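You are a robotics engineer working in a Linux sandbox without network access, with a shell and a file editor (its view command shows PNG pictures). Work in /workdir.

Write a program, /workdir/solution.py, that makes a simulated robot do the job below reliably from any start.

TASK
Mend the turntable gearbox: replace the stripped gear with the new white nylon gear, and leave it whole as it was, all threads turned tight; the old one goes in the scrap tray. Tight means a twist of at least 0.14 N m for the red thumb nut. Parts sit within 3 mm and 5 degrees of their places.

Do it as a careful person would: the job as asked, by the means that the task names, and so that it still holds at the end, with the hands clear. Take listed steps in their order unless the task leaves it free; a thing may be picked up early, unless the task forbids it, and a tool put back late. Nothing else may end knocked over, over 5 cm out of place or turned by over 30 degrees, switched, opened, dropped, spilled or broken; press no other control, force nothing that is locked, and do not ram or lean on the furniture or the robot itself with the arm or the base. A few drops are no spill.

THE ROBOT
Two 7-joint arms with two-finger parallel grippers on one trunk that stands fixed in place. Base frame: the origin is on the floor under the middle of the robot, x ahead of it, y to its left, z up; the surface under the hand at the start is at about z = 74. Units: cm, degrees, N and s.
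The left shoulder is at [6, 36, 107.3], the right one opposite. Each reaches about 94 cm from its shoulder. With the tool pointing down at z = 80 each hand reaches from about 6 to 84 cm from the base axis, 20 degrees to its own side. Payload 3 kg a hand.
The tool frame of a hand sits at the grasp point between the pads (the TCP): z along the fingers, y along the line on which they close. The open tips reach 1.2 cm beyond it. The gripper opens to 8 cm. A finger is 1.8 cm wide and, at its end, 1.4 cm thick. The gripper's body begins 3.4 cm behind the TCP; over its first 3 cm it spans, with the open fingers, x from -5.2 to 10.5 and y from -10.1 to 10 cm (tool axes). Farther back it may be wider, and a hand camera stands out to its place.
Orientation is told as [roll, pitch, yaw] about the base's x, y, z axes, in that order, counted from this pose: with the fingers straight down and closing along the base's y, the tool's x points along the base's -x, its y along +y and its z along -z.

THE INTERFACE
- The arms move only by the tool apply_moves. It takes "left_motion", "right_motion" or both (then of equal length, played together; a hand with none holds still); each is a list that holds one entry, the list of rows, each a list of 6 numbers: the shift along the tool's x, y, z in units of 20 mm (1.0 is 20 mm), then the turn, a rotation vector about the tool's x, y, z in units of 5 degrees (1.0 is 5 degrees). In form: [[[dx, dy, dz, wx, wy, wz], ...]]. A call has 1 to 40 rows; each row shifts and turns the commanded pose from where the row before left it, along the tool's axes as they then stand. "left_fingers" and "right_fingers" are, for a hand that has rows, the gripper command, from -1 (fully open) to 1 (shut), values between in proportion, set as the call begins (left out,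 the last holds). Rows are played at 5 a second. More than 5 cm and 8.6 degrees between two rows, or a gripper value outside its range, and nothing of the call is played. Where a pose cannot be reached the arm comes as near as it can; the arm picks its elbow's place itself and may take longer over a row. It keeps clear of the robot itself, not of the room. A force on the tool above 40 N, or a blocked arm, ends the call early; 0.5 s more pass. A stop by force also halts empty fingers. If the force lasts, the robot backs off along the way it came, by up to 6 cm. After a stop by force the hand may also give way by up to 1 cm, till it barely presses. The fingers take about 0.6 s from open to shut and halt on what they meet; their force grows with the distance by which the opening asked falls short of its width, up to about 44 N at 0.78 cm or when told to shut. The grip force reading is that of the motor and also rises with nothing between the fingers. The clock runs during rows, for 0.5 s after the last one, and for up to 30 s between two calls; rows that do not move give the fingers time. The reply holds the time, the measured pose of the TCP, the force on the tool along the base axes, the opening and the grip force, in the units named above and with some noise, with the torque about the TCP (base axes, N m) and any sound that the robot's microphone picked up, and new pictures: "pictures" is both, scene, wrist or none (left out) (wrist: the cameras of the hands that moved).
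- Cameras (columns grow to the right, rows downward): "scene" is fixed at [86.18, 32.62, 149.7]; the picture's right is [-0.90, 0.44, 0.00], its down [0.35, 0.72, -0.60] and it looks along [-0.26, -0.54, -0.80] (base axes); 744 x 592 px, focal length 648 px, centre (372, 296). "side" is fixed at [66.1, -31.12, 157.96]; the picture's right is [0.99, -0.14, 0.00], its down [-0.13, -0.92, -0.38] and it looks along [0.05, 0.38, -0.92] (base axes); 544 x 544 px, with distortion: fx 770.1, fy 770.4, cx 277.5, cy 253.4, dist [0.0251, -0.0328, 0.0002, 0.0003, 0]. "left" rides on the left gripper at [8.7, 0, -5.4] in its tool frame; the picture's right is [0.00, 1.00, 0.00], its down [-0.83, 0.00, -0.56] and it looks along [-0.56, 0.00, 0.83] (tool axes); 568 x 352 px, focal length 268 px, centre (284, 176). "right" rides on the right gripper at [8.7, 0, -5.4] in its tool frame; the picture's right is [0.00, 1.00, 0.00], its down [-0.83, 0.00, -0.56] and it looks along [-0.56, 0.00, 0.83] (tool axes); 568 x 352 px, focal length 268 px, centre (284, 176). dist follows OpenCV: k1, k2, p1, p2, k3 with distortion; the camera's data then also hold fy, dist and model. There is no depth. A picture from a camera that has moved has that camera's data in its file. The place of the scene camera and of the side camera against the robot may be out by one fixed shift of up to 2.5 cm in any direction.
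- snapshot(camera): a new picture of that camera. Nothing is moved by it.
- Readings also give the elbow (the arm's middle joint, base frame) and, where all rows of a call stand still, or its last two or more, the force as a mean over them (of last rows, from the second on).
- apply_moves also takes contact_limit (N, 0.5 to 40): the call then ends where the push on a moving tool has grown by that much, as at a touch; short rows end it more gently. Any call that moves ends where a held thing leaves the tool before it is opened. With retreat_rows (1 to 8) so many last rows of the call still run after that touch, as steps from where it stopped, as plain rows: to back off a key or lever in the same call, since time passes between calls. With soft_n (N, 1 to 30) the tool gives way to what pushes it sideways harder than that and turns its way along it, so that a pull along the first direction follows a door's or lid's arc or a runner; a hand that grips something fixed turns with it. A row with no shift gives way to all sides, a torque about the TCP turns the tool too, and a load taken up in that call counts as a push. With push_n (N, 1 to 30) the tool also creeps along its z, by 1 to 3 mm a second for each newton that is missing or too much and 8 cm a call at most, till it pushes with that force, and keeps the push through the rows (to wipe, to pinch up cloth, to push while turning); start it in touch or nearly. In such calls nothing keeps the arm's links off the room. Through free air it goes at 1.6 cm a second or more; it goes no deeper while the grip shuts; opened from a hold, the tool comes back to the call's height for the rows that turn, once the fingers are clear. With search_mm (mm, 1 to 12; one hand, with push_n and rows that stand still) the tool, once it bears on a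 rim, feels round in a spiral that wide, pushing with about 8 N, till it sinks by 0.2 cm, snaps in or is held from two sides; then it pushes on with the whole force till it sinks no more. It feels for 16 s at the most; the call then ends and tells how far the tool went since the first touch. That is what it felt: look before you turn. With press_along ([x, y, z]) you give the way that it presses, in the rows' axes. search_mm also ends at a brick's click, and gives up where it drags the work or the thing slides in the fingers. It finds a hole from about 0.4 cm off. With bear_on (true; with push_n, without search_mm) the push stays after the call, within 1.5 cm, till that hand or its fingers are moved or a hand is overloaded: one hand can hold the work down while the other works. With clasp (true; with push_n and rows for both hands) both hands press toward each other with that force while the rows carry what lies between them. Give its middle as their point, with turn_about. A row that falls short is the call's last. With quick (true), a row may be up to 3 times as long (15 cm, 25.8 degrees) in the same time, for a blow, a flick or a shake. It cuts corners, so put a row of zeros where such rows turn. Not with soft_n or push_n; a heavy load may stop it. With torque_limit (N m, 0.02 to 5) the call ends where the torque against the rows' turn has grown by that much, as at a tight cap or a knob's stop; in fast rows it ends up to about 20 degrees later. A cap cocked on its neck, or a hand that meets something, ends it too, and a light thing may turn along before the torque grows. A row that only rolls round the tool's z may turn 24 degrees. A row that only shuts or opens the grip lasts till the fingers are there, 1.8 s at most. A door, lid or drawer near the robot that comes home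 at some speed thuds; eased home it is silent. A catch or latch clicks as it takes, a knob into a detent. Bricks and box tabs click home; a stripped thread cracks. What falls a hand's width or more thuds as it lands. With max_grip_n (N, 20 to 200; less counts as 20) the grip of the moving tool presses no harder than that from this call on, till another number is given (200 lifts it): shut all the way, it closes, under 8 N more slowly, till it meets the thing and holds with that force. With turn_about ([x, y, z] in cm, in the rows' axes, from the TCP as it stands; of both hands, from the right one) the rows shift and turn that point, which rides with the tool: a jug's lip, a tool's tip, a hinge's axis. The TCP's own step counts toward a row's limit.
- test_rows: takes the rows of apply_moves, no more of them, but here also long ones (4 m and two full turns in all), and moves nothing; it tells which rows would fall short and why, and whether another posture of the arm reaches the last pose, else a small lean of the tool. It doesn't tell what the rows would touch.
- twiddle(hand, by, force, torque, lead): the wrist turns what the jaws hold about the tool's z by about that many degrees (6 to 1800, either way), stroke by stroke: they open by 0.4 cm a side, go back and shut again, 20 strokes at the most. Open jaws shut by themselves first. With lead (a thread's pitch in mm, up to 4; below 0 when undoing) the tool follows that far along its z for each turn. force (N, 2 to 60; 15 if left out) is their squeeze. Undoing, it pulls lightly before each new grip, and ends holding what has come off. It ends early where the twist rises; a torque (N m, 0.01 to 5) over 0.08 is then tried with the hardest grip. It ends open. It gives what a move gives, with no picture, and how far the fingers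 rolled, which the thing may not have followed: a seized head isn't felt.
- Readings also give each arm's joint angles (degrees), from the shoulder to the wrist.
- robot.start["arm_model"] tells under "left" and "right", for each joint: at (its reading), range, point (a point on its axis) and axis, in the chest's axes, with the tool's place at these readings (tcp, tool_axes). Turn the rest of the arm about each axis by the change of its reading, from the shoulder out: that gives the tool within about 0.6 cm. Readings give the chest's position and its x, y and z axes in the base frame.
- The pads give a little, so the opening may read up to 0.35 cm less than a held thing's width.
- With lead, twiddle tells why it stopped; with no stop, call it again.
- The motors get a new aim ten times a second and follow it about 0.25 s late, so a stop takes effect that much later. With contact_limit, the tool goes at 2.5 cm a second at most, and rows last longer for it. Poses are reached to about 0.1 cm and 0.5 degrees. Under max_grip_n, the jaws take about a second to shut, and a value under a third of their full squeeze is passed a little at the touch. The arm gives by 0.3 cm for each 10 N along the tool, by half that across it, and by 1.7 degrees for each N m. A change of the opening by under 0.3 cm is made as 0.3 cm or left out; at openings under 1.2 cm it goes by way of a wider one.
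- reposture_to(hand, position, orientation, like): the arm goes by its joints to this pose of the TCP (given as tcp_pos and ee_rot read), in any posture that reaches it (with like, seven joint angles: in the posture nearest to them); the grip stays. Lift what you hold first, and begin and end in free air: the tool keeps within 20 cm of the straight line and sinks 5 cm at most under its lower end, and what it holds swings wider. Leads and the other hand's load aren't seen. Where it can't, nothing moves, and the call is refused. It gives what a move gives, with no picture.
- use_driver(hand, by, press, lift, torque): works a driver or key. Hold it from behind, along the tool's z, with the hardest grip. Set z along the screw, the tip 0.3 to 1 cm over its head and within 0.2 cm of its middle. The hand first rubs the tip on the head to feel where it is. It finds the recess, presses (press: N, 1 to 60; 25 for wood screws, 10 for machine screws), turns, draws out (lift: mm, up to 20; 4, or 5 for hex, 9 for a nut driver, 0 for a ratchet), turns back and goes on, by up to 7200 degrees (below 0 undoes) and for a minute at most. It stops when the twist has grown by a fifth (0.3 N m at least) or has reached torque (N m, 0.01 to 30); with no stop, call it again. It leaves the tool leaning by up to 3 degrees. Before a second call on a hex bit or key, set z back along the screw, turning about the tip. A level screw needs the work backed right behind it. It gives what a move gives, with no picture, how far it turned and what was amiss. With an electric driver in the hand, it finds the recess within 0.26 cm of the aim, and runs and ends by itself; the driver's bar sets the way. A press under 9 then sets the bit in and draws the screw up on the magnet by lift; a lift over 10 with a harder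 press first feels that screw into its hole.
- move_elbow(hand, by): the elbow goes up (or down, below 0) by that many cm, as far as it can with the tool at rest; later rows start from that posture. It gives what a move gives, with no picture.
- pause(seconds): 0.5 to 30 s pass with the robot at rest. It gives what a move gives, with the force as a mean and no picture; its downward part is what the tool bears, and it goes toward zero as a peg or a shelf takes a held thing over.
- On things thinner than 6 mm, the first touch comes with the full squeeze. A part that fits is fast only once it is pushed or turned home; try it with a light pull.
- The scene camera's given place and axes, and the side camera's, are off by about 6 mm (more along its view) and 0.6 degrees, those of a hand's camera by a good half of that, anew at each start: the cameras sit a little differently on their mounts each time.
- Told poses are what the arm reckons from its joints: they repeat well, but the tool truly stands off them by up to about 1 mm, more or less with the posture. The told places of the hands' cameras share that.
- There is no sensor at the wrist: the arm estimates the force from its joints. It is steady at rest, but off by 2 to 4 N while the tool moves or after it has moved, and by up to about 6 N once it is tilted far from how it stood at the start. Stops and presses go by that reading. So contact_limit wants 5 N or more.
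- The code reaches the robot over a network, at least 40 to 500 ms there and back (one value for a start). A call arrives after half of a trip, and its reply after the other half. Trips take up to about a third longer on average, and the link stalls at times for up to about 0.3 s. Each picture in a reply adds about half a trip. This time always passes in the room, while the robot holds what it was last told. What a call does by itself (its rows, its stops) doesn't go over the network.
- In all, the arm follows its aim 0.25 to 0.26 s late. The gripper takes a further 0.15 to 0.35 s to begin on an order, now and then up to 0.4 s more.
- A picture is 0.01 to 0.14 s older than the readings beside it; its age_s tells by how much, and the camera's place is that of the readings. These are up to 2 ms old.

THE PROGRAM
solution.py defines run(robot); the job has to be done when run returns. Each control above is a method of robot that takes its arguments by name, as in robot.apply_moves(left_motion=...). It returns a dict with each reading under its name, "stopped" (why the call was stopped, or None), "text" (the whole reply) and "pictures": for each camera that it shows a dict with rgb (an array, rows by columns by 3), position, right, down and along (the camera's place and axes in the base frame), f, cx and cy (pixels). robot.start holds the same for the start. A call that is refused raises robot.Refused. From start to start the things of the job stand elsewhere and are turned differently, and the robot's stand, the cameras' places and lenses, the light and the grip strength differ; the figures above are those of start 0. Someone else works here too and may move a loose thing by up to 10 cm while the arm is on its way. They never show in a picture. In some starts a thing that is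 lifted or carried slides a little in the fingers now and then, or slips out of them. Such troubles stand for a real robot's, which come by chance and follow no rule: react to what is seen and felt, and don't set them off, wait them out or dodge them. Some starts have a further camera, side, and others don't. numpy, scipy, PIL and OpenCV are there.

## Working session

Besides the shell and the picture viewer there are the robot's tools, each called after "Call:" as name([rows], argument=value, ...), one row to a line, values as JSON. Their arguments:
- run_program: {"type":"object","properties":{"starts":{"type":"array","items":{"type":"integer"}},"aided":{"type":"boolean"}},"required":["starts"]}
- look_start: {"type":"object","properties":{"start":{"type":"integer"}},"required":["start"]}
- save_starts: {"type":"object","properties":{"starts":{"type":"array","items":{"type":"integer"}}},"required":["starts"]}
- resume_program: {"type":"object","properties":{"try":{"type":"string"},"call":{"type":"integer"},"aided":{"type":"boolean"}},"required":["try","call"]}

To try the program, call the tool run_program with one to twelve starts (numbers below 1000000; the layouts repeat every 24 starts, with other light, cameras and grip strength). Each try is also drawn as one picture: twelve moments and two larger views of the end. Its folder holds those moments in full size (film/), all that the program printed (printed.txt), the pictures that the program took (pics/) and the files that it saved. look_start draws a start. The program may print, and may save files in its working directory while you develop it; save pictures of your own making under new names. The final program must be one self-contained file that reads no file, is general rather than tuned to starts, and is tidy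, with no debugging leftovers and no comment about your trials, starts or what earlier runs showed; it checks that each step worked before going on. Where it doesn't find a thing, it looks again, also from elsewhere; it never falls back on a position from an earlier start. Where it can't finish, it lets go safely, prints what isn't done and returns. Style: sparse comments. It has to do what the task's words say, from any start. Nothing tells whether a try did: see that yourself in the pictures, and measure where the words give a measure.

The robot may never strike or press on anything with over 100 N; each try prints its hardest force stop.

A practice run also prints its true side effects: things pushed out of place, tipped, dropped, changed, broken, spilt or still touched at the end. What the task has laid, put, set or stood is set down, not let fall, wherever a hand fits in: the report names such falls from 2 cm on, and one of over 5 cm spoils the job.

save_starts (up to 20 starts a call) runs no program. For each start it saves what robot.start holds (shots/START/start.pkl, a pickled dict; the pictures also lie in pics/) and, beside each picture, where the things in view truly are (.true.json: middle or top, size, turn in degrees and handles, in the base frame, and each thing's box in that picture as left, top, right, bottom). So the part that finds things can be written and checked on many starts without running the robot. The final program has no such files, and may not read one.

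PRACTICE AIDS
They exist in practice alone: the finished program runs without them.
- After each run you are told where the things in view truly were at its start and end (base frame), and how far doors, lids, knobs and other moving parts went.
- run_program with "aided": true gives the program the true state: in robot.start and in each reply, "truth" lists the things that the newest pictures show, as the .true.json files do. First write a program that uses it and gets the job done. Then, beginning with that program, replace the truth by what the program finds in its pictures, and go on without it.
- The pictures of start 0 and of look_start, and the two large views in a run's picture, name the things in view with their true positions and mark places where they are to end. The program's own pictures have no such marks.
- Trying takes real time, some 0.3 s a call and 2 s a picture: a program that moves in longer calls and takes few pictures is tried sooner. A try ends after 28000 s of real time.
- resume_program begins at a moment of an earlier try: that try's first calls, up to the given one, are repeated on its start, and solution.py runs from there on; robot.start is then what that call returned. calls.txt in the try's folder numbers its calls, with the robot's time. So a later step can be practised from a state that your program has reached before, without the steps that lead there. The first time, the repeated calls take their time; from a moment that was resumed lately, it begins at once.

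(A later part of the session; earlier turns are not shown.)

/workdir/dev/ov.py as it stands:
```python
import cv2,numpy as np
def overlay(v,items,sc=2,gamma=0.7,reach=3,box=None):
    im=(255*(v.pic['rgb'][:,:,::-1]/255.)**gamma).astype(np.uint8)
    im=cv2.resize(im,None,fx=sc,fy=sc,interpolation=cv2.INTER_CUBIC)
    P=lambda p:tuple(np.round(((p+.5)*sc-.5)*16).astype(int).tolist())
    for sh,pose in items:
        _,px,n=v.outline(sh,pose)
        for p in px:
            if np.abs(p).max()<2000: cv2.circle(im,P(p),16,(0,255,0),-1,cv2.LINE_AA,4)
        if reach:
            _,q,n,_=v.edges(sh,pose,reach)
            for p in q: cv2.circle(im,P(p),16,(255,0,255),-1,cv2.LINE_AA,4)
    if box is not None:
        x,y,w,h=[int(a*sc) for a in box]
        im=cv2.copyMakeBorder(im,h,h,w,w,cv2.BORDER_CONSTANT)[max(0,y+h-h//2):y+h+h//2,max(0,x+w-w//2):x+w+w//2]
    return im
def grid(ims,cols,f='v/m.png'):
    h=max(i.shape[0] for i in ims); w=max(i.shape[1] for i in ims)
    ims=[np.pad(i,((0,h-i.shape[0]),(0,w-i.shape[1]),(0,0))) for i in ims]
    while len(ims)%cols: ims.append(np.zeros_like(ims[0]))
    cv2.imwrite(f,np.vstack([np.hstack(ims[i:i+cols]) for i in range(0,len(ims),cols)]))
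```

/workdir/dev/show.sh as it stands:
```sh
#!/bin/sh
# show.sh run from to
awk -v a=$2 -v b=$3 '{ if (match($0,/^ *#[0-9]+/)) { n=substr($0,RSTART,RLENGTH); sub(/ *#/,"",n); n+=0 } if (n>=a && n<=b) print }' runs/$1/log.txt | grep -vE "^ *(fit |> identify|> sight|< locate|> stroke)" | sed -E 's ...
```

```bash
cd /workdir; cat src/a_see.py
```

```text
"""Replace the stripped gear of the turntable gearbox. Units: cm, degrees, N."""
import itertools
from collections import deque, namedtuple
from contextlib import suppress
from functools import partial

import cv2
import numpy as np
from scipy.ndimage import grey_dilation
from scipy.spatial.transform import Rotation

TABLE = 74.0

# Places along the gearbox from its middle, and heights above the table.
STUD, AXLE, BRASS, BLACK = 7.2, 0.3, -3.0, 3.7
DECK, COVER_Z, NUT_Z, STUD_TOP = 3.4, 5.5, 6.1, 6.8
TEETH = 36
HUB_Z, DISC_Z = 1.9, 0.7


# ---------------------------------------------------------------- geometry

def wrap(angle, middle=0.0, period=360.0):
    return (angle - middle + period / 2) % period - period / 2 + middle


def heading(v):
    return np.degrees(np.arctan2(v[..., 1], v[..., 0]))


def turned(yaw, pitch=0.0, roll=0.0):
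    return Rotation.from_euler('xyz', [roll, pitch, yaw], degrees=True).as_matrix()


def pose_at(xy, z=TABLE, yaw=0.0):
    """A pose is x, y, z, yaw, pitch, roll."""
    return np.array([xy[0], xy[1], z, yaw, 0.0, 0.0])


def raised(pose, z):
    return np.array([*pose[:2], z, *pose[3:]])


def placed(points, pose):
    return np.asarray(points, float) @ turned(*pose[3:]).T + pose[:3]


def along(pose, x, y=0.0):
    return placed([x, y, 0.0], pose)[:2]


def gap(a, b):
    return float(np.hypot(a[0] - b[0], a[1] - b[1]))


def stands(pose):
    """Whether a thing stands upright on the table."""
    return abs(pose[2] - TABLE) < 0.01 and not pose[4:].any()


def cylinder(radius, *heights, x=0.0):
    t = np.linspace(0, 2 * np.pi, 48, endpoint=False)
    return np.array([[x + radius * np.cos(a), radius * np.sin(a), z] for z in heights for a in t])


def rounded_box(length, width, height, radius):
    rays = np.array([v for v in itertools.product((0, 1, 2), repeat=3) if any(v)], float)
    corner = np.array([length, width, height]) / 2 - radius + radius * rays / np.linalg.norm(rays, axis=1)[:, None]
    return np.vstack([corner * s for s in itertools.product((-1, 1), repeat=3)]) + [0, 0, height / 2]


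def plate(length, width, height, radius):
    return np.vstack([cylinder(radius, 0, height) + [sx * (length / 2 - radius), sy * (width / 2 - radius), 0]
                      for sx in (-1, 1) for sy in (-1, 1)])


def block(xs, ys, top):
    return np.array(list(itertools.product(xs, ys, (0, top))), float)


def paint(image, points, value):
    corners = np.clip(np.round(points * 16), -30000, 30000).astype(np.int32)
    cv2.fillConvexPoly(image, cv2.convexHull(corners), value, shift=4)


# ---------------------------------------------------------------- the things

# Where the jaws take a part: the height of that place, its width, the opening to pass it and the tips' least height.
Grip = namedtuple('Grip', 'height width opening tips')
HUB, RIM = Grip(1.35, 1.4, 2.8, DISC_Z + 0.2), Grip(0.35, 3.45, 5.0, 0.2)
HEAD, EDGES = Grip(1.0, 2.08, 3.6, 0.2), Grip(0.3, 4.38, 6.4, 0.08)


class Part:
    """Convex solids over the part's foot, its colour, its seat, the tilts at which it can rest, and its grips."""

    def __init__(self, name, solids, colour, seat, tilts, *grips):
        self.name, self.colour, self.seat, self.tilts, self.grips = name, colour, seat, tilts, grips
        self.solids, self.points = np.array(solids), np.vstack(solids)
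        self.size = np.ptp(self.points, axis=0)
        self.middle = np.array([0, 0, self.size[2] / 2])

    def grip(self, pose):
        return self.grips[0 if turned(*pose[3:])[2, 2] > 0.9 else -1]

    def about(self, centre, angles):
        return np.array([*(centre - turned(*angles) @ self.middle), *angles], float)

    def lowest(self, pose):
        return placed(self.points, pose)[:, 2].min()

    def rested(self, pose):
        return raised(pose, pose[2] + TABLE - self.lowest(pose))


NEW_GEAR, OLD_GEAR = (
    Part(name, [cylinder(1.68, 0, DISC_Z), cylinder(0.7, DISC_Z, 2.0)], colour, (AXLE, 0, DECK), (0, 90, 130, 180), HUB, RIM)
    for name, colour in (('new gear', 'white'), ('stripped gear', 'tan')))
NUTS = [Part(name, [cylinder(1.065, 0.55, 1.44), cylinder(0.6, 0, 0.55)], 'red', (x, 0, NUT_Z), (0, 50, 90, 180), HEAD)
        for name, x in (('first nut', -STUD), ('second nut', STUD))]
COVER = Part('cover', [plate(17, 4.4, 0.6, 0.8)], 'veiled', (0, 0, COVER_Z), (0,), EDGES)
PARTS = [NEW_GEAR, OLD_GEAR, COVER, *NUTS]

MOTOR = block((-6.5, -3.5), (3.4, 7.2), DECK)
GEARBOX_BLOCKS = [block((-8.5, 8.5), (-3.4, 3.4), DECK), MOTOR,
                  *(cylinder(0.8, 0, STUD_TOP, x=x) for x in (-STUD, STUD)),
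                  *(cylinder(0.6, 0, DECK + 2.4, x=x) for x in (BRASS, AXLE, BLACK)),
                  *(cylinder(radius, 0, DECK + DISC_Z, x=x) for x, radius in ((-5.1, 0.8), (BRASS, 1.45), (BLACK, 1.55)))]
TRAY_FLOOR = 0.4
TRAY_BLOCKS = [block((-5.5, 5.5), (-4.25, 4.25), TRAY_FLOOR),
               *(block((5.2 * s, 5.5 * s), (-4.25, 4.25), 2.8) for s in (-1, 1)),
               *(block((-5.5, 5.5), (3.95 * s, 4.25 * s), 2.8) for s in (-1, 1))]


# ---------------------------------------------------------------- seeing

# A convex solid, the picture channel in which it stands out, and its colour class.
Shape = namedtuple('Shape', 'points channel colour')

BODY = [Shape(rounded_box(17.0, 6.8, DECK - 0.11, 0.41) + [0, 0, 0.11], 'cool', 'cool')]
NUT = [Shape(solid, 'warm', 'red') for solid in NUTS[0].solids]
TRAY = [Shape(plate(11.0, 8.5, 2.8, 0.8), 'warm', 'red')]
BORE = [Shape(cylinder(0.25, HUB_Z), 'dark', None)]


class Eye:
    """What is learnt about a hand's camera: the table's colour in it, and how it sits on its mount."""

    def __init__(self):
        self.tint = None
        self.mount = np.zeros(6)


class View:
    """A picture, balanced so that the table is neutral."""

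    def __init__(self, picture, eye):
        self.eye = eye
        self.origin = np.array(picture['position'], float)
        self.axes = np.array([picture['right'], picture['down'], picture['along']], float).T
        self.focal = picture['f']
        self.centre = np.array([picture['cx'], picture['cy']]) - 0.5
        rgb = cv2.GaussianBlur(picture['rgb'].astype(np.float32), (0, 0), 0.7) + 6
        self.size = np.array(rgb.shape[1::-1])
        chroma = np.log(rgb[..., ::2] / rgb[..., 1:2])
        if eye.tint is None:
            counts, *bins = np.histogram2d(*chroma.reshape(-1, 2).T, bins=20, range=[[-1, 1]] * 2)
            warm = bins[0][:-1, None] - bins[1][None, :-1] > 0.25
            peak = np.unravel_index(np.argmax(counts * (1 + 9 * warm)), counts.shape)
            eye.tint = np.array([b[i] + 0.05 for b, i in zip(bins, peak)])
        like = (np.abs(chroma - eye.tint) < [0.1, 0.15]).all(axis=2)
        if like.mean() > 0.15:
            eye.tint = np.median(chroma[like], axis=0)
        a, b = np.moveaxis(chroma - eye.tint, 2, 0)
        green = rgb[..., 1]
        self.channels = {'warm': green * (np.exp(a) - 1), 'cool': green * (np.exp(b) - np.exp(a)), 'dark': -green}
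        greener = cv2.GaussianBlur(a + b - np.maximum(0.13 * (b - a) - 0.025, 0.02), (0, 0), 1.5) < 0
        self.masks = {
            'red': (a > 0.3) & (b > -0.13),
            'blue': (b - a > 0.62) & (b - a < 1.15),
            'cool': (b - a > 0.17) & (a < 0.02),
            'white': (b - a > 0.25) & (b - a < 0.62) & (a < 0) & (green > 0.4 * np.median(green)),
            'tan': (a + b < -0.11) & (b > -0.45) & (np.abs(a + 0.04) < 0.11),
            'veiled': (b - a > 0.11) & (b - a < 0.8) & (a < -0.05) & greener,
        }
        self.masks['wood'] = (np.abs(a) < 0.1) & (np.abs(b) < 0.15) & ~self.masks['tan'] & ~self.masks['veiled']

    def frame(self, mount=None):
        mount = self.eye.mount if mount is None else mount
        return self.origin + self.axes @ mount[:3], self.axes @ cv2.Rodrigues(np.radians(mount[3:]))[0]

    def project(self, points, mount=None):
        origin, axes = self.frame(mount)
        q = (points - origin) @ axes
        return self.centre + self.focal * q[..., :2] / np.maximum(q[..., 2:], 0.5)

    def hit(self, pixels, z):
        origin, axes = self.frame()
        rays = np.column_stack([(pixels - self.centre) / self.focal, np.ones(len(pixels))]) @ axes.T
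        return origin + rays * ((z - origin[2]) / np.minimum(rays[:, 2], -0.05))[:, None]

    def shows(self, pixels, margin=2):
        return ((pixels > margin) & (pixels < self.size - 1 - margin)).all(axis=-1)

    def sample(self, image, pixels):
        uv = np.atleast_3d(pixels.astype(np.float32).T).T
        return cv2.remap(image.astype(np.float32), uv[..., 0], uv[..., 1], cv2.INTER_LINEAR).reshape(pixels.shape[:-1])

    def share(self, colour, points):
        return float(self.sample(self.masks[colour], self.project(np.reshape(points, (-1, 3)))).mean())

    def blobs(self, colour, z, length, width):
        """Poses of the patches of a colour that have about this size when laid on the plane z."""
        mask = cv2.morphologyEx(self.masks[colour].astype(np.uint8), cv2.MORPH_OPEN, np.ones((3, 3), np.uint8))
        mask = cv2.morphologyEx(mask, cv2.MORPH_CLOSE, np.ones((5, 5), np.uint8))
        for contour in cv2.findContours(mask, cv2.RETR_EXTERNAL, cv2.CHAIN_APPROX_NONE)[0]:
            flat = self.hit(contour[:, 0].astype(float), z)[:, :2].astype(np.float32)
            middle, (a, b), angle = cv2.minAreaRect(flat)
            if length[0] < max(a, b) < length[1] and width[0] < min(a, b) < width[1]:
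                yield pose_at(middle, yaw=angle + 90 * (a < b))

    def outline(self, shape, pose):
        """Points of a shape along its outline, their pixels and the outward normals there."""
        pixels = self.project(placed(shape.points, pose))
        hull = cv2.convexHull(pixels.astype(np.float32), returnPoints=False)[:, 0]
        hull = np.append(hull, hull[0])
        sides = np.diff(pixels[hull], axis=0)
        lengths = np.linalg.norm(sides, axis=1) + 1e-9
        ends = np.cumsum(lengths)
        marks = (np.arange(n := int(np.clip(ends[-1] / 1.5, 16, 160))) + 0.5) * ends[-1] / n
        k = np.searchsorted(ends, marks)
        t = (1 - (ends[k] - marks) / lengths[k])[:, None]
        points = shape.points[hull[k]] * (1 - t) + shape.points[hull[k + 1]] * t
        normals = sides[k, ::-1] * [1, -1] / lengths[k, None]
        return points, self.project(placed(points, pose)), normals

    def edges(self, shape, pose, reach, others=()):
        """The edges near a shape's outline where no other shape joins it, and the number of places searched."""
        points, pixels, normals = self.outline(shape, pose)
        seen = self.shows(pixels, 4)
        for other in others:
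            _, rim, out = self.outline(other, pose)
            seen &= (pixels @ out.T - (rim * out).sum(axis=1)).max(axis=1) > 2
        if not seen.any():
            return points[seen], pixels[seen], normals[seen], 0
        points, pixels, normals = points[seen], pixels[seen], normals[seen]
        steps = np.arange(-reach - 1.5, reach + 1.6, 0.5)
        lines = pixels[:, None] + steps[:, None] * normals[:, None]
        profile = self.sample(self.channels[shape.channel], lines)
        fall = (profile[:, :-4] - profile[:, 4:]) * self.shows(lines[:, 2:-2])
        rank = fall * (1 - 0.4 * (steps[2:-2] / reach) ** 2)
        if shape.colour:
            rank = rank * self.sample(self.masks[shape.colour], lines[:, 2:-2] - 2 * normals[:, None])
        k = np.clip(np.argmax(rank, axis=1), 1, fall.shape[1] - 2)
        rows = np.arange(len(k))
        before, peak, after = fall[rows, k - 1], fall[rows, k], fall[rows, k + 1]
        bend = np.minimum(before - 2 * peak + after, -1e-6)
        offset = steps[k + 2] + 0.5 * np.clip((before - after) / (2 * bend), -1.5, 1.5)
        good = (rank[rows, k] > 5) & (np.abs(offset) < reach)
        return points[good], (pixels + offset[:, None] * normals)[good], normals[good], len(rows)


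def fit(views, shapes, pose, slack, reaches=(8, 4, 2, 2), calibrate=False):
    """Move a pose, within its slack, till the shapes' outlines lie on the pictures' edges.

    Returns the pose and the share of the outlines that was matched. With calibrate, the camera's mount is fitted too.
    """
    eye = views[0].eye
    x = np.concatenate([pose, np.zeros(6)]).astype(float)
    prior, mount = x.copy(), eye.mount.copy()
    slack = np.concatenate([slack, np.repeat([0.4, 0.5], 3) * calibrate])
    free = np.flatnonzero(slack)
    score = 0.0
    for reach in reaches:
        found = [(view, *view.edges(shape, x[:6], reach, [s for s in shapes if s is not shape]))
                 for view in views for shape in shapes]
        searched = sum(f[4] for f in found)
        found = [f for f in found if len(f[1])]
        if sum(len(f[1]) for f in found) < 8:
            return x[:6], 0.0

        def misfit(x):
            return np.concatenate([
                ((view.project(placed(points, x[:6]), mount + x[6:] if calibrate else None) - pixels) * normals).sum(axis=1)
                for view, points, pixels, normals, _ in found])

        error = misfit(x)
        slope = np.column_stack([(misfit(x + 1e-3 * np.eye(12)[i]) - error) / 1e-3 for i in free])
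        step = np.zeros(len(free))
        for scale in (reach, reach / 2, reach / 3, reach / 3, reach / 3):
            weight = 1 / (1 + ((error + slope @ step) / scale) ** 2) ** 2
            step = -np.linalg.solve(slope.T @ (weight[:, None] * slope) + np.diag(slack[free] ** -2.0),
                                    slope.T @ (weight * error) + (x - prior)[free] / slack[free] ** 2)
        x[free] += step
        if calibrate:
            eye.mount = mount + x[6:]
        score = float((np.abs(error + slope @ step) < 1.2).sum() / searched)
    return x[:6], score


FLAT = np.array([2.0, 2.0, 0, 10.0, 0, 0])
ROUND = np.array([2.0, 2.0, 0, 0, 0, 0])


def find_bore(view, pose, span):
    """The pose of a gear near this one, from the dark spot in its hub, and that spot's contrast."""
    steps = np.arange(-span, span + 0.01, 0.05)
    shifts = np.array([[x, y, 0] for x in steps for y in steps])

    def darkness(radius):
        ring = placed(cylinder(radius, HUB_Z)[::4], pose)
        return view.sample(view.channels['dark'], view.project(ring + shifts[:, None]))

    contrast = 1 - (darkness(0.1).mean(axis=1) - 1) / (np.sort(darkness(0.45), axis=1)[:, -2] - 1)
    best = np.argmax(contrast)
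    pose, score = fit([view], BORE, pose + [*shifts[best], 0, 0, 0], ROUND / 10, (3, 2, 2))
    return pose, contrast[best] * (score > 0.6)


def tooth_angle(view, pose):
    """The direction of one of a gear's teeth."""
    t = np.linspace(0, 2 * np.pi, 360, endpoint=False)
    ring = np.column_stack([1.66 * np.cos(t), 1.66 * np.sin(t), np.full(len(t), DISC_Z)]) + pose[:3]
    light = -view.sample(view.channels['dark'], view.project(ring))
    return np.degrees(np.angle(np.sum((light - light.mean()) * np.exp(1j * TEETH * t)))) / TEETH


def best_of(found, least):
    found = [f for f in found if f[1] > least]
    return max(found, key=lambda f: f[1])[0] if found else None


def facing(views, case):
    """The gearbox's pose, turned so that its x runs from the brass gear to the black one."""
    votes = 0
    for view in views:
        brass, black = (view.project(placed(cylinder(1.0, DECK + DISC_Z, x=x), case)) for x in (-3.3, 3.3))
        if view.shows(brass).all() and view.shows(black).all():
            cool = view.channels['cool']
            votes += np.clip(np.median(view.sample(cool, black)) - np.median(view.sample(cool, brass)), -15, 15)
    return pose_at(case, yaw=wrap(case[3] + 180 * (votes < 0)))


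def find_case(views, shapes):
    found = []
    for view in views:
        for guess in view.blobs('blue', TABLE + 2, (14, 25), (5, 14)):
            pose, score = fit([view], BODY, guess, FLAT + [0, 0, 0.5, 0, 0, 0], (12, 12, 8, 6, 4, 3, 2))
            deck = view.project(placed([[0, 0, DECK]], pose))
            found.append((pose_at(view.hit(deck, TABLE + DECK)[0], yaw=pose[3]), score))
    pose = best_of(found, 0.5)
    return None if pose is None else fit(views, shapes, pose, FLAT, (8, 8, 4, 4))[0]


def find_tray(views):
    return best_of([fit([view], TRAY, guess, FLAT, (10, 6, 3, 2))
                    for view in views for guess in view.blobs('red', TABLE + 1.4, (9, 17), (6, 14))], 0.35)


def cover_facing(views, cover):
    """The cover's pose, turned so that its holes lie as the gearbox's axles do."""
    def clearness(pose):
        holes = [placed(cylinder(0.12, 0.3, x=x)[::8], pose) for x in (-STUD, BRASS, AXLE, BLACK, STUD)]
        return -sum(view.sample(view.channels['cool'], view.project(np.vstack(holes))).sum() for view in views)

    ways = [pose_at(along(cover, x, y), yaw=cover[3] + turn)
            for turn in (0, 180) for x in np.arange(-0.2, 0.21, 0.05) for y in (-0.1, 0, 0.1)]
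    return pose_at(cover, yaw=max(ways, key=clearness)[3])


STEPS = (0.8, 0.4, 0.2, 0.1, 0.05, 0.025)


class Search:
    """Finds how a part lies, by laying its silhouette on its colour in some pictures.

    What lies beyond the table, and the other solids, count neither for it nor against it.
    """

    def __init__(self, views, part, table, others=()):
        self.views, self.part, self.evidence = views, part, []
        self.sure = 0.75 if part.colour == 'white' else 0.58
        for view in views:
            own = cv2.morphologyEx(view.masks[part.colour].astype(np.uint8), cv2.MORPH_OPEN, np.ones((3, 3), np.uint8))
            evidence = np.where(own, 1, np.where(view.masks['wood'], -1, -0.3)).astype(np.float32) * table.within(view)
            for points in others:
                paint(evidence, view.project(points), 0)
            self.evidence.append(evidence)

    def silhouettes(self, pose, margin=1):
        solids = placed(self.part.solids, pose)
        for view, evidence in zip(self.views, self.evidence):
            pixels = view.project(solids)
            low, high = np.clip([pixels.min(axis=(0, 1)) - margin, pixels.max(axis=(0, 1)) + margin + 1], 0, view.size).astype(int)
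            if (high - low).min() > margin:
                inside = np.zeros((high - low)[::-1], np.uint8)
                for solid in pixels:
                    paint(inside, solid - low, 1)
                yield inside, evidence[low[1]:high[1], low[0]:high[0]], pixels

    def gain(self, pose):
        return sum((inside * evidence).sum() for inside, evidence, _ in self.silhouettes(pose))

    def score(self, pose):
        """The share of the silhouette that has the part's colour, less that of its surroundings, in the best views."""
        scores = [0.0] * 3
        for inside, evidence, pixels in self.silhouettes(pose, 7):
            around = cv2.dilate(inside, np.ones((13, 13), np.uint8)) - cv2.dilate(inside, np.ones((5, 5), np.uint8))
            area = cv2.contourArea(cv2.convexHull(pixels.reshape(-1, 2).astype(np.float32)))
            scores.append((evidence[inside > 0] > 0).sum() / max(np.count_nonzero(inside * evidence), area / 2)
                          - (evidence[around > 0] > 0).sum() / (np.count_nonzero(around * evidence) + 1))
        return np.mean(sorted(scores)[-min(3, len(self.views)):])

    def refine(self, pose, free, resting=False, steps=STEPS):
        """Climb to the best pose nearby; the part never sinks into the table, and a resting one stays on it."""
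        part = self.part

        def supported(pose):
            return part.rested(pose) if resting or part.lowest(pose) < TABLE else pose

        pose = supported(pose)
        best = self.gain(pose)
        units = np.diag([1, 1, 1, *(100 / part.size[[0, 0, 1]])])[list(free)]
        for step in steps:
            for _ in range(12):
                start = best
                for change in np.vstack([units, -units]) * step:
                    trial = supported(part.about(placed(part.middle, pose) + turned(pose[3]) @ change[:3], pose[3:] + change[3:]))
                    if (gain := self.gain(trial)) > best + 1:
                        pose, best = trial, gain
                if best == start:
                    break
        return pose

    def guesses(self):
        part = self.part
        for view, evidence in zip(self.views, self.evidence):
            for contour in cv2.findContours((evidence > 0).astype(np.uint8), cv2.RETR_EXTERNAL, cv2.CHAIN_APPROX_SIMPLE)[0]:
                poses = []
                for z in TABLE + part.middle[2] + np.array([0, 1.5, 3.5, 5, 6.5]):
                    middle, sides, angle = cv2.minAreaRect(view.hit(contour[:, 0].astype(float), z)[:, :2].astype(np.float32))
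                    if 0.4 < min(sides) / part.size[1] < 2 and 0.3 < max(sides) / part.size[0] < 2.4:
                        poses.append(part.about(np.array([*middle, z]), (angle + 90 * (sides[0] < sides[1]), 0, 0)))
                if poses:
                    yield max(poses, key=self.gain)

    def leads(self, hints=()):
        """The few likeliest places, the best first."""
        found = []
        for guess in sorted([*hints, *self.guesses()], key=self.score, reverse=True)[:10]:
            guess = self.refine(guess, range(4), steps=STEPS[:3])
            if all(gap(guess, other) > 1.5 for other in found):
                found.append(guess)
        return [pose for pose in sorted(found, key=self.score, reverse=True)[:3] if self.score(pose) > 0.4]

    def attitude(self, lead):
        """How the part lies near a lead; upright is taken to be likelier than tipped, and that than propped up."""
        starts = [self.part.about(placed(self.part.middle, lead), (lead[3] + turn, tilt, 0))
                  for tilt in self.part.tilts for turn in (range(0, 360, 30) if tilt % 180 else [0])]

        def merit(pose):
            return self.gain(pose) * (1.02 if stands(pose) else 1)

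        def best(shifts, turns, resting):
            rough = sorted((self.refine(pose, shifts, resting, STEPS[:4]) for pose in starts), key=merit)
            return max((self.refine(pose, shifts + turns, resting, STEPS[1:]) for pose in rough[-5:]), key=merit)

        resting, propped = best((0, 1), (3,), True), best((0, 1, 2), (3, 4, 5), False)
        return resting if self.gain(resting) > 0.94 * self.gain(propped) else propped
```

```bash
cd /workdir; cat src/b_move.py; cat src/z_dev.py; cat dev/t33.py
```

```text
# ---------------------------------------------------------------- moving

DOWN = np.diag([-1.0, 1.0, -1.0])
CLEAR = TABLE + 11.5
REACH = 78.6
SWING = 120.0
PITCHES = range(-24, 45, 4)


def tip_depth(pitch):
    """How far the fingers reach below the TCP."""
    return 1.3 * np.cos(np.radians(pitch)) + 0.9 * abs(np.sin(np.radians(pitch)))


def righting(pitch, tilt):
    """The pitch that brings a thing most nearly upright which is tilted so in a hand of this pitch, and the tilt left."""
    leans = np.arange(PITCHES[0], PITCHES[-1] + 1)
    left = np.abs(wrap(tilt + leans - pitch))
    return leans[np.argmin(left)], left.min()


class Trouble(Exception):
    pass


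class Lost(Trouble):
    def __init__(self, message, part, place):
        super().__init__(message)
        self.part, self.place = part, place


class Hand:
    def __init__(self, robot, name):
        self.robot, self.name = robot, name
        self.side = 1 if name == 'left' else -1
        self.shoulder = np.add(robot.start['chest position'], robot.start['arm_model'][name]['point'][0])[:2]
        self.eye = Eye()
        # The held part, its width, and its foot and axes as seen from the hand.
        self.holding, self.held_width, self.offset, self.axes = None, 0.0, np.zeros(3), np.eye(3)
        self.opening = 8.0
        self.unloaded = deque([0.0], 9)
        self.read(robot.start)
        self.aim = self.pose.copy()

    def read(self, reply):
        place = reply[self.name + '_tcp_pos']
        roll, pitch, yaw = reply[self.name + '_ee_rot']
        wrist = reply[self.name + '_joint angles'][6]
        self.pose = np.array([*place, wrap(yaw, self.bearing(place) + self.side * wrist), pitch, roll])
        self.width = reply[self.name + '_grip_width']
        self.force = np.array(reply[self.name + '_force'])
        return reply

    def call(self, control, **arguments):
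        try:
            return self.read(control(**arguments))
        except self.robot.Refused as refusal:
            raise Trouble('the %s hand refused: %s' % (self.name, refusal)) from None

    def bearing(self, xy):
        return heading(np.asarray(xy)[..., :2] - self.shoulder)

    def distance(self, xy):
        return np.linalg.norm(np.asarray(xy)[..., :2] - self.shoulder, axis=-1)

    def mid_yaw(self, xy):
        """The yaw at which the wrist has as much room either way."""
        return self.bearing(xy) - 45 * self.side

    def yaw_along(self, xy, yaw):
        """The one of yaw and its opposite that suits the wrist, looking outward if it can."""
        return wrap(yaw, self.bearing(xy) - 20 * self.side, 180)

    def can_stand(self, xy, yaw, pitch):
        reach = REACH - 16 * np.sin(np.radians(pitch)) * np.cos(np.radians(yaw - self.bearing(xy)))
        return (self.distance(xy) < reach) & (np.abs(wrap(yaw - self.mid_yaw(xy))) < 140 - abs(pitch) / 2)

    def within_reach(self, xy, reach=REACH):
        return self.shoulder + (xy[:2] - self.shoulder) * min(1.0, reach / self.distance(xy))

    def play(self, poses, opening=None, **options):
        """Run through poses, one a row. Returns whether a limit among the options ended it early."""
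        for first in range(0, len(poses), 40):
            rows, last = [], self.aim
            for pose in poses[first:first + 40]:
                a, b = turned(*last[3:]) @ DOWN, turned(*pose[3:]) @ DOWN
                turn = Rotation.from_matrix(a.T @ b).as_rotvec(degrees=True)
                rows.append([float(v) for v in (*((pose[:3] - last[:3]) @ a / 2), *(turn / 5))])
                last = pose
            if opening is not None:
                options[self.name + '_fingers'] = float(1 - opening / 4)
                self.opening = opening or self.opening
            reply = self.call(self.robot.apply_moves, **{self.name + '_motion': [rows]}, **options)
            stopped = reply['stopped']
            astray = stopped or 'push_n' in options or 'out of reach' in reply['text']
            self.aim = np.array(self.pose if astray else last, float)
            if not (stopped or self.holding or options):
                self.unloaded.append(self.force[2])
            self.check_hold('left the tool' in (stopped or ''))
            if stopped and not {'contact_limit', 'push_n'} & set(options):
                raise Trouble('the %s hand was stopped: %s' % (self.name, stopped))
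            if stopped:
                return True
        return False

    def check_hold(self, gone=False):
        if self.holding and (gone or self.width < 0.5 * self.held_width):
            part = self.holding
            with suppress(Trouble):
                self.release()
            raise Lost('the %s slipped out of the %s hand' % (part.name, self.name), part, pose_at(self.pose))

    def move(self, pose, step=3.0, turn=20.0, ease=False, **options):
        change = pose - self.aim
        if np.abs([*change[4:], *pose[4:]]).max() > 0.5 or np.linalg.norm(change[:3]) > 0.006 * abs(change[3]):
            turn = min(turn, 8.0)
        count = max(np.linalg.norm(change[:3]) / step, np.abs(change[3:]).sum() / turn, 0.5)
        t = np.linspace(0, 1, int(np.ceil(count * (1.5 if ease else 1))) + 1)[1:]
        return self.play([self.aim + change * k for k in (t * t * (3 - 2 * t) if ease else t)], **options)

    def shift(self, dz=0.0, dyaw=0.0, **options):
        return self.move(self.aim + [0, 0, dz, dyaw, 0, 0], **options)

    def to_height(self, z, **options):
        return self.shift(z - self.aim[2], **options)

    def travel(self, pose, within=1.5, **options):
        """Up to a clear height, then over to a pose at least as high; the hand leans only at the ends of its way."""
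        if self.aim[2] < CLEAR - 0.2:
            self.to_height(CLEAR, step=2.0, ease=True)
        for end in (self.aim, pose):
            if abs(end[4]) > 3:
                self.move(pose_at(self.within_reach(end), *end[2:4]), ease=True)
        self.move(pose, ease=True, **options)
        if np.linalg.norm(self.pose[:3] - pose[:3]) > 0.5:
            self.move(pose)
            self.play([self.aim.copy()] * 4)
        if np.linalg.norm(self.pose[:3] - pose[:3]) > within:
            self.aim = self.pose.copy()
            raise Trouble('the %s hand fell short of its aim' % self.name)

    def settle(self, pose, tolerance=0.025):
        """Come to a pose closely; little hops free the joints' friction."""
        before = self.force
        self.move(pose, step=1.0)
        for _ in range(6):
            error = self.pose - pose
            if np.hypot(*error[:2]) < tolerance and abs(error[2]) < 0.08 and np.abs(error[3:]).max() < 0.3:
                break
            if np.linalg.norm(self.force - before) > 9:
                break
            self.aim += 0.6 * np.clip(error, *np.outer((-1, 1), [0.2] * 3 + [1] * 3))
            self.play([pose + [0, 0, dz, 0, 0, 0] for dz in (0.25, 0.1, 0)])

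    def lower(self, z, slack=0.25):
        """Down through what ought to be free air. Returns whether the hand met something within the slack."""
        for _ in range(3):
            self.to_height(z, step=0.5, contact_limit=10)
            self.aim[2] = self.pose[2]
            if self.pose[2] < z + 0.25:
                return False
        if self.pose[2] > z + slack:
            raise Trouble('the %s hand met something on its way down' % self.name)
        return True

    def touch(self, z, force=6):
        """Down till the hand bears on something, to z at the most. Returns the height reached."""
        for _ in range(4):
            before = self.pose[2]
            if not self.to_height(z, step=0.12, contact_limit=force) or self.pose[2] > before - 0.15:
                break
        return self.pose[2]

    def jaws(self, opening, **options):
        self.play([self.aim.copy()], opening, **options)

    def grip(self, part, place, force=40, slack=0.25):
        grip = part.grip(place)
        self.jaws(0, max_grip_n=force)
        if self.width > grip.width + 0.2:
            self.jaws(0)
        if abs(self.width - grip.width) > slack or self.width < 0.5:
            self.jaws(self.opening)
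            raise Lost('the %s hand missed the %s' % (self.name, part.name), part, place)
        axes = turned(*self.pose[3:])
        self.holding, self.held_width, self.axes = part, self.width, axes.T @ turned(*place[3:])
        self.offset = (placed([0, 0, grip.height], place) - self.pose[:3]) @ axes * [1, 0, 1] - self.axes[:, 2] * grip.height

    def take(self, part, place, pose, exact=True):
        """From above a part's place, go down to a pose and grip it there; a part that lies anyhow is taken anyhow."""
        if not self.lower(pose[2] + 0.3, 0.25 if exact else 0.8):
            self.settle(pose, 0.04)
        self.grip(part, place, slack=0.25 if exact else 3)

    def twist(self):
        return heading(self.axes[:, 0])

    def placing(self, place, yaw):
        """The pose that puts the held part at a place."""
        tcp = place[:3] - turned(yaw) @ self.offset
        return pose_at(tcp, tcp[2], yaw)

    def release(self):
        if self.holding:
            self.holding = None
            self.jaws(self.opening)
        if self.width < self.opening - 0.25:
            self.jaws(self.opening)
        self.aim[2] = self.pose[2]

    def is_anchored(self):
        """Lift a little: does the gearbox's weight hang on what the hand holds? If so, go back down."""
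        start, pulls = self.pose[2], []
        for rise, least in ((0.4, 6.0), (0.7, 5.0), (1.0, 4.0)):
            self.to_height(start + rise, step=0.15)
            self.read(self.robot.pause(seconds=0.5))
            pulls.append(np.median(self.unloaded) - self.force[2])
            if np.mean(pulls) > least:
                self.to_height(start, step=0.2)
                return True
        return False

    def twiddle(self, **options):
        """Returns whether the twist rose to the torque asked for."""
        stopped = self.call(self.robot.twiddle, hand=self.name, **options)['stopped']
        self.aim = self.pose.copy()
        return 'torque' in (stopped or '')

    def look(self):
        self.read(self.robot.pause(seconds=0.5))
        reply = self.robot.snapshot(camera=self.name)
        self.check_hold()
        return View(reply['pictures'][self.name], self.eye)


# ---------------------------------------------------------------- room on the table

CELL, CORNER, CELLS = 0.5, np.array([35.0, -65.0]), (150, 260)
LOW, TALL = 4.3, 8.7


def cell_of(points):
    return (points[..., :2] - CORNER) / CELL


def value_at(field, points):
    index = np.clip(np.round(cell_of(points)).astype(int), 0, np.array(CELLS) - 1)
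    return field[index[..., 0], index[..., 1]]


def distances(free):
    return cv2.distanceTransform(free.astype(np.uint8), cv2.DIST_L2, 5) * CELL


class Table:
    """Where the table is, and how high clutter stands: all that no picture shows in front of bare wood or known things."""

    def __init__(self, views, known):
        grid = CORNER + CELL * np.moveaxis(np.indices(CELLS), 0, 2)
        empty = np.zeros((2, *CELLS), bool)
        for view in views:
            bare = cv2.morphologyEx(view.masks['wood'].astype(np.uint8), cv2.MORPH_OPEN, np.ones((3, 3), np.uint8))
            for points in known:
                paint(bare, view.project(points), 1)
            for level, z in enumerate((0.3, LOW)):
                empty[level] |= view.sample(bare, view.project(np.dstack([grid, np.full(CELLS, TABLE + z)]))) > 0.5
        _, labels, stats, _ = cv2.connectedComponentsWithStats(empty[0].astype(np.uint8))
        top = np.zeros(CELLS, np.uint8)
        paint(top, np.argwhere(labels == 1 + np.argmax(stats[1:, cv2.CC_STAT_AREA]))[:, ::-1], 1)
        self.inland = distances(np.pad(top[1:-1, 1:-1], 1))
        low, tall = ~empty & (self.inland > 1.5)
        self.clutter = np.where(tall & (distances(~low) < 1.5), TALL, LOW * low)

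    def within(self, view):
        """The pixels of a picture that look at the table."""
        pixels = np.indices(view.size).T.reshape(-1, 2)
        return value_at(self.inland, view.hit(pixels, TABLE)).reshape(view.size[::-1]) > 0


class Obstacles:
    """Heights of the clutter and of known solids, with sloping sides, and the distance to the nearest of either."""

    def __init__(self, table, solids):
        heights = np.zeros(CELLS, np.float32)
        for points in sorted(solids, key=lambda points: points[:, 2].max()):
            paint(heights, cell_of(points)[:, ::-1], float(points[:, 2].max() - TABLE))
        slope = -3 * np.maximum(CELL * np.hypot(*np.indices((9, 9)) - 4) - 0.3, 0)
        self.clutter, self.solids = (TABLE + grey_dilation(h, structure=slope) for h in (table.clutter, heights))
        self.room = distances(heights + table.clutter == 0)

    def crowding(self, spots, z, yaw, pitch, opening):
        """How far the hand would come too near to things, at each of some spots."""
        body = np.array([[x, y, h] for x in np.linspace(-10.5, 5.2, 11) for y in np.linspace(-10.1, 10.1, 15)
                         for h in (3.4, 5.5, 8) if h < 4 or x in (-10.5, 5.2)])
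        fingers = np.array([[x, s * (opening / 2 + y), h] for x in (-0.9, 0.9) for s in (-1, 1)
                            for y, h in ((0, -1.2), (1.4, -1.2), (2.8, 1.5))])
        corner = (np.abs(body[:, 0]) > 4.5) & (np.abs(body[:, 1]) > 5)
        points = placed(np.vstack([body, fingers]), np.array([0, 0, z, yaw, pitch, 0]))
        xy = spots[:, None, :2] + points[:, :2]
        soft = np.clip(value_at(self.clutter, xy) - points[:, 2], 0, 1.3) @ np.append(np.where(corner, 0.15, 1), [5] * len(fingers))
        hard = np.maximum(value_at(self.solids, xy) - points[:, 2], 0) * np.append(np.where(corner, 0.4, 1), [1] * len(fingers))
        return 0.5 * soft + 10 * hard.max(axis=1)


# ================= development hooks (not part of the final program) =================
import pickle as _pk, functools as _ft, traceback as _tb, time as _time, sys as _sys
np.set_printoptions(precision=2, suppress=True, linewidth=220)
_log = open('log.txt', 'w')
_S = {'n': 0, 'depth': 0, 't': 0.0, 'truth': {}, 'pic': 0, 'last': None, 'said': 0, 'job': None}
def _say(*a):
    print('  ' * _S['depth'] + ' '.join(str(x) for x in a), file=_log, flush=True)
def _note(k, kw, rep):
    h = kw.get('hand') or kw.get('camera') or ('left' if 'left_motion' in kw else 'right')
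    if k == 'snapshot':
        _S['pic'] += 1; last = _S['last']; job = _S['job']
        eye = getattr(job, h).eye if h in ('left', 'right') else None
        _pk.dump((rep['pictures'][h], last.get(h + '_tcp_pos'), last.get(h + '_ee_rot'), rep.get('truth'), last.get(h + '_grip_width'), eye and (eye.tint, eye.mount)), open('p%03d.pkl' % _S['pic'], 'wb'))
        ch, by, held = [], {}, ''
        for x in rep.get('truth') or []:
            if 'centre' in x and 'shirt' not in x['name']:
                by.setdefault(x['name'], []).append((*x['centre'], x['yaw'], x['tilt']))
                if eye and last[h + '_grasp_force'] > 8 and x['name'] in ('red thumb nut', 'white nylon gear', 'stripped gear', 'gearbox cover'):
                    ro, pi, ya = last[h + '_ee_rot']
                    d = (np.array(x['centre']) - last[h + '_tcp_pos']) @ turned(ya, pi, ro)
                    if np.linalg.norm(d) < 2.5: held = ' HELD %s %s tilt %s' % (x['name'].split()[-2], d, x['tilt'])
        for n, v in by.items():
            for x in v:
                if x not in _S['truth'].get(n, []) and n not in ('brass gear', 'black gear'):
                    ch.append('%s%s' % (n.split()[-1] if 'gear' != n.split()[-1] else n.split()[0], x))
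            _S['truth'][n] = (v + [x for x in _S['truth'].get(n, []) if x not in v])[:2 if 'nut' in n else 1]
        _say('#%d PIC %d %s%s' % (_S['n'], _S['pic'], h, held), ' '.join(ch))
        return
    if k == 'test_rows': return
    _S['last'] = rep
    ex = [l for l in rep['text'].split('\n') if 'out of reach' in l or not l.startswith(('left', 'right', 'chest', 'time', 'stops so far'))]
    if k != 'pause' or ex:
        o = {a: b for a, b in kw.items() if not a.endswith('motion') and a != 'hand' and np.isscalar(b)}
        _say('#%d %.0f %s %s' % (_S['n'], _S['t'], h[0], '' if k == 'apply_moves' else k), rep[h + '_tcp_pos'], rep[h + '_ee_rot'], 'F', rep[h + '_force'], 'w', rep[h + '_grip_width'], rep[h + '_grasp_force'],
             ' '.join('%s=%.2f' % (a.split('_')[-1] if 'fingers' in a else a, b) for a, b in o.items()), ' | '.join(ex).replace('the force on the tool changed by as much as was asked; the commanded pose is now the measured', 'contact')[:230])
class _Proxy:
    def __init__(s, robot):
        s.r = robot; s.start = robot.start; s.Refused = robot.Refused; _S['last'] = robot.start
    def __getattr__(s, k):
        f = getattr(s.r, k)
        def call(**kw):
            rep = f(**kw); _S['n'] += 1; _S['t'] = rep.get('time_s', _S['t'])
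            try: _note(k, kw, rep)
            except Exception as e: _say('LOGERR', repr(e))
            return rep
        return call
def _short(x):
    if isinstance(x, Hand): return x.name
    if hasattr(x, 'name'): return x.name
    if isinstance(x, View): return 'view'
    if isinstance(x, (list, tuple)): return '[..]' if len(x) > 3 else '[' + ','.join(_short(y) for y in x) + ']'
    if isinstance(x, np.ndarray) and x.size > 8: return 'arr'
    if isinstance(x, float): return '%.2f' % x
    return str(x)[:80]
def _trace(cls, name):
    f = getattr(cls, name)
    @_ft.wraps(f)
    def g(self, *a, **k):
        _S['job'] = self
        _say('>', name, *[_short(x) for x in a]); _S['depth'] += 1
        try:
            r = f(self, *a, **k)
        except Trouble as t:
            _S['depth'] -= 1
            if not getattr(t, 'said', 0):
                t.said = 1; _say('TROUBLE', name, t); _S['said'] += 1
                if _S['said'] <= 4: print('T#%d %s: %s' % (_S['n'], name, str(t)[:70]))
            raise
        except BaseException:
            _S['depth'] -= 1; raise
        _S['depth'] -= 1
        extra = ''
        if name in ('locate', 'calibrate', 'map_table'): extra = 'case %s' % self.case[[0, 1, 3]]
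        if name == 'calibrate': extra += ' mounts %s %s' % (self.left.eye.mount, self.right.eye.mount)
        if name == 'map_table': extra += ' tray %s leads %s' % (self.tray[[0, 1, 3]], {p.name: [x[:3] for x in v] for p, v in self.leads.items() if p not in self.mounted})
        if name == 'examine' and r is not None: extra = 'centre %s' % placed(a[0].middle, r)
        if r is not None or extra: _say('<', name, _short(r) if r is not None else '', extra)
        return r
    setattr(cls, name, g)
for _n, _f in list(vars(Job).items()):
    if callable(_f) and _n not in ('__init__', 'use', 'nearest', 'case_shapes', 'obstacles', 'search', 'note_case', 'note', 'workable', 'approach', 'holder', 'steps', 'lift', 'place', 'park', 'nut_pose', 'attempt', 'put_aside'):
        _trace(Job, _n)
_appr = Job.approach
def _approach(self, hand, part, exact=False):
    r = _appr(self, hand, part, exact); _say('approach', hand.name, exact, '%.2f' % r[0], r[1]); return r
Job.approach = _approach
_score = Search.score
def _score2(self, pose):
    r = _score(self, pose)
    if _sys._getframe(2).f_code.co_name == 'examine' or _sys._getframe(1).f_code.co_name in ('examine', 'measure'):
        if _sys._getframe(1).f_code.co_name != 'leads': _say('score', pose, '%.2f' % r)
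    return r
Search.score = _score2
_anch = Hand.is_anchored
def _anchored(self):
    r = _anch(self); _say('ANCHORED', r, 'base %.1f' % np.median(self.unloaded)); return r
Hand.is_anchored = _anchored
_fit = fit
def fit(views, shapes, pose, slack, reaches=(8, 4, 2, 2), calibrate=False):
    r = _fit(views, shapes, pose, slack, reaches, calibrate)
    if _sys._getframe(1).f_code.co_name in ('calibrate', 'locate') or _sys._getframe(2).f_code.co_name == 'locate':
        _say('fit', r[0], '%.2f' % r[1])
    return r
_lower = Hand.lower
def _lower2(self, z, slack=0.25):
    r = _lower(self, z, slack)
    if self.holding and _S['job'] and self.holding not in _S['job'].mounted: self.look()
    return r
Hand.lower = _lower2
_LEFTS = [[57.08, 14.54, 100.26], [53.03, 22.41, 109.6], [57.34, 17.81, 106.55], [55.61, 22.09, 107.13], [49.43, 22.77, 106.95], [55.21, 14.01, 102.28], [50.83, 27.85, 101.67], [51.4, 16.04, 109.5], [49.74, 26.68, 104.64], [64.57, 18.46, 99.79], [59.68, 15.53, 100.56], [54.45, 19.45, 100.1], [57.33, 28.51, 102.87], [50.34, 26.34, 101.67], [59.67, 25.81, 109.02], [62.82, 22.24, 99.49], [48.5, 22.26, 107.26], [53.38, 19.9, 105.58], [51.09, 14.37, 105.24], [53.68, 15.75, 104.58], [55.82, 18.07, 100.1], [62.44, 30.73, 105.24], [63.44, 21.76, 107.25], [63.41, 24.21, 107.96]]
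_START = None
_run = run
def run(robot):
    global _START
    t0 = _time.time()
    _START = int(np.argmin(np.linalg.norm(np.array(_LEFTS) - robot.start['left_tcp_pos'], axis=1)))
    _say('START', _START)
    try:
        _run(_Proxy(robot))
    except Exception:
        print('CRASH', _tb.format_exc()[-160:]); _say(_tb.format_exc())
    _say('END sim %.0f real %.0f calls %d pics %d troubles %d' % (_S['t'], _time.time() - t0, _S['n'], _S['pic'], _S['said']))
exec(open('dev/lib.py').read())
import time,os,functools
def tilt(p): return np.degrees(np.arccos(np.clip(turned(*p[3:])[2,2],-1,1)))
NAME={'new gear':'white nylon gear','stripped gear':'stripped gear','cover':'gearbox cover','first nut':'red thumb nut','second nut':'red thumb nut'}
@functools.cache
def table_of(run): return Table([load(run,n) for n in range(1,9)],[])
def last_truth(run,n,name):
    out=[]
    for k in range(n,0,-1):
        d=pickle.load(open('runs/%s/p%03d.pkl'%(run,k),'rb'))[3]
        out=[x for x in d if x['name']==name and 'centre' in x]
        if out: return out
    return out
def groups(run):
    g=None
    for l in open('runs/%s/log.txt'%run):
        m=re.search(r'> examine (.*?) \[(.*)\]',l)
        if m: g=(m[1],np.array(m[2].split(),float),[])
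        m=re.search(r'PIC (\d+)',l)
        if m and g and 'HELD' not in l: g[2].append(int(m[1]))
        if re.match(r' *score',l) and g and len(g[2])>=4:
            yield g[0],g[1],g[2][-4:]; g=(g[0],g[1],[])
        if '< examine' in l: g=None
def make(run,ns,part):
    views=[load(run,n) for n in ns]; name=NAME[part.name]
    tr={(tuple(t['centre']),t['tilt']) for v in views for t in T(v,name)}
    c=last_truth(run,ns[-1],'gearbox case')[0]; case=pose_at(c['centre'],yaw=c['yaw']); case[:2]=along(case,0,-1.8)
    others=[]
    if part in NUTS:
        t=last_truth(run,ns[-1],'scrap tray')[0]
        others=[placed(plate(11.6,9.1,3.0,0.8),pose_at(t['centre'],yaw=t['yaw']))]
        others+=[cylinder(1.3,-0.8,0.9)+c for c,_ in tr if c[2]>80.5]
    if part in (NEW_GEAR,COVER): others=[placed(block((-6.5,-3.5),(3.4,7.2),DECK),case)]
    return Search(views,part,table_of(run),others),tr
def test(run,ns,part,lead=None):
    t0=time.time(); S,tr=make(run,ns,part)
    L=S.leads([] if lead is None else [lead]); f=[S.attitude(l) for l in L]
    out=[]
    for p in f:
        c=placed(part.middle,p); m=[(np.linalg.norm(c-t[0]),t[1]) for t in tr if np.linalg.norm(c-t[0])<2]
        out.append(('T%.2f d%.2f t%d/%d'%(S.score(p),m[0][0],tilt(p),m[0][1])) if m else 'f%.2f(%.0f,%.0f,%.0f)'%(S.score(p),*c))
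    print(run[2:],ns[0],part.name,'%.0fs'%(time.time()-t0),'seen' if tr else '', ' | '.join(out))
if __name__=='__main__':
  for run in sys.argv[1:]:
    for name,lead,ns in groups(run):
        test(run,ns,[p for p in PARTS if p.name==name][0],lead)
```

```bash
cd /workdir; cat dev/t32.py; cat dev/lib.py; dev/show.sh 043_start55 347 362 170
```

```text
exec(open('dev/lib.py').read())
run=sys.argv[1]; col=sys.argv[2]; ims=[]
for n in map(int,sys.argv[3:]):
    v=load(run,n)
    im=(255*(v.pic['rgb'][:,:,::-1]/255.)**0.7).astype(np.uint8)
    m=np.zeros_like(im); m[v.masks['wood']]=(0,60,90); m[v.masks[col]]=255
    ims+=[im,m]
grid(ims,2)
import sys,pickle,re,glob; sys.path.insert(0,'/workdir/src'); sys.path.insert(0,'/workdir/dev')
import numpy as np, cv2
src=''.join(open('/workdir/src/'+f).read() for f in ('a_see.py','b_move.py','c_job.py'))
exec(src,globals())
from ov import *
np.set_printoptions(precision=2,suppress=True,linewidth=200)
def mounts(run):
    for l in open('runs/%s/log.txt'%run):
        m=re.search(r'< calibrate .*mounts \[([^]]*)\] \[([^]]*)\]',l)
        if m: return {'left':np.array(m[1].split(),float),'right':np.array(m[2].split(),float)}
def pics(run):
    return {int(m[1]):m[2] for m in (re.search(r'PIC (\d+) (\w+)',l) for l in open('runs/%s/log.txt'%run)) if m}
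def load(run,n,cal=True):
    d=pickle.load(open('runs/%s/p%03d.pkl'%(run,n),'rb')); eye=Eye()
    if d[5][0] is not None: eye.tint=d[5][0].copy()
    eye.mount=d[5][1].copy()
    if cal and not eye.mount.any():
        m=mounts(run)
        if m: eye.mount=m[pics(run)[n]]
    v=View(d[0],eye); v.truth=d[3]; v.pic=d[0]; v.tcp=d[1]; v.rot=d[2]; v.w=d[4]; return v
def T(v,n): return [x for x in v.truth if x['name']==n and 'centre' in x]
def true_case(v):
    c=T(v,'gearbox case')[0]; p=pose_at(c['centre'],yaw=c['yaw']); p[:2]=along(p,0,-1.8); return p
def crop_at(v,p,half=40,sc=3,gamma=0.8,items=()):
    px=v.project(np.array(p,float)[None])[0]
    if not v.shows(px[None])[0]: return None
    return overlay(v,items,sc,gamma,0,(px[0],px[1],2*half,2*half))
def label(im,t):
    im=im.copy(); cv2.putText(im,t,(3,14),0,0.45,(255,255,255),1,cv2.LINE_AA); return im
#347 644 r [62.39, 7.22, 78.96] [0.0, -0.1, 15.3] F -0.2 0.4 0.3 w 2.81 0.0 
> find new gear
> examine new gear [62.36 7.27 74. 15. 0. 0. ]
#348 646 r [62.42, 7.27, 85.46] [0.0, -0.1, 15.3] F 0.9 0.5 -1.4 w 2.81 0.0 
#349 651 r [47.87, -34.0, 97.97] [0.2, -0.1, 19.9] F 0.9 1.2 1.7 w 2.81 0.0 
#350 655 l [59.76, 4.22, 86.53] [0.4, 0.2, 47.7] F 2.6 -1.3 1.2 w 8.02 0.2 fingers=-1.00 
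#352 PIC 61 left white(62.5, 7.4, 75.0, -32.0, 0)
#353 660 l [59.04, 9.36, 86.57] [-0.3, 0.2, -32.1] F 1.4 -1.0 0.7 w 8.02 0.2 fingers=-1.00 
#355 PIC 62 left 
#356 665 l [63.87, 10.89, 86.52] [-0.3, -0.4, -112.0] F 2.4 -1.0 1.2 w 8.02 0.0 fingers=-1.00 
#358 PIC 63 left 
#359 670 l [66.3, 6.37, 86.51] [0.0, -0.4, 167.7] F 1.9 -0.6 0.8 w 8.02 0.0 fingers=-1.00 
#361 PIC 64 left 
score [62.42 7.35 74.3 38.81 0. 0. ] 0.98
score [ 68.78 18.9 79.39 387.44 142.65 0. ] 0.53
< examine [62.42 7.35 74.3 38.81 0. 0. ] centre [62.42 7.35 75.3 ]
< find [62.42 7.35 74.3 38.81 0. 0. ] 
approach left False 0.10 [62.42 7.35 76.5 22.5 0. 0. ]
approach right False 0.03 [62.42 7.35 76.5 22.5 0. 0. ]
> pick right new gear
approach right False 0.03 [62.42 7.35 76.5 22.5 0. 0. ]
#362 682 l [48.18, 33.99, 98.04] [-0.4, 0.3, -20.1] F 0.3 -0.2 0.4 w 8.02 0.0 
```

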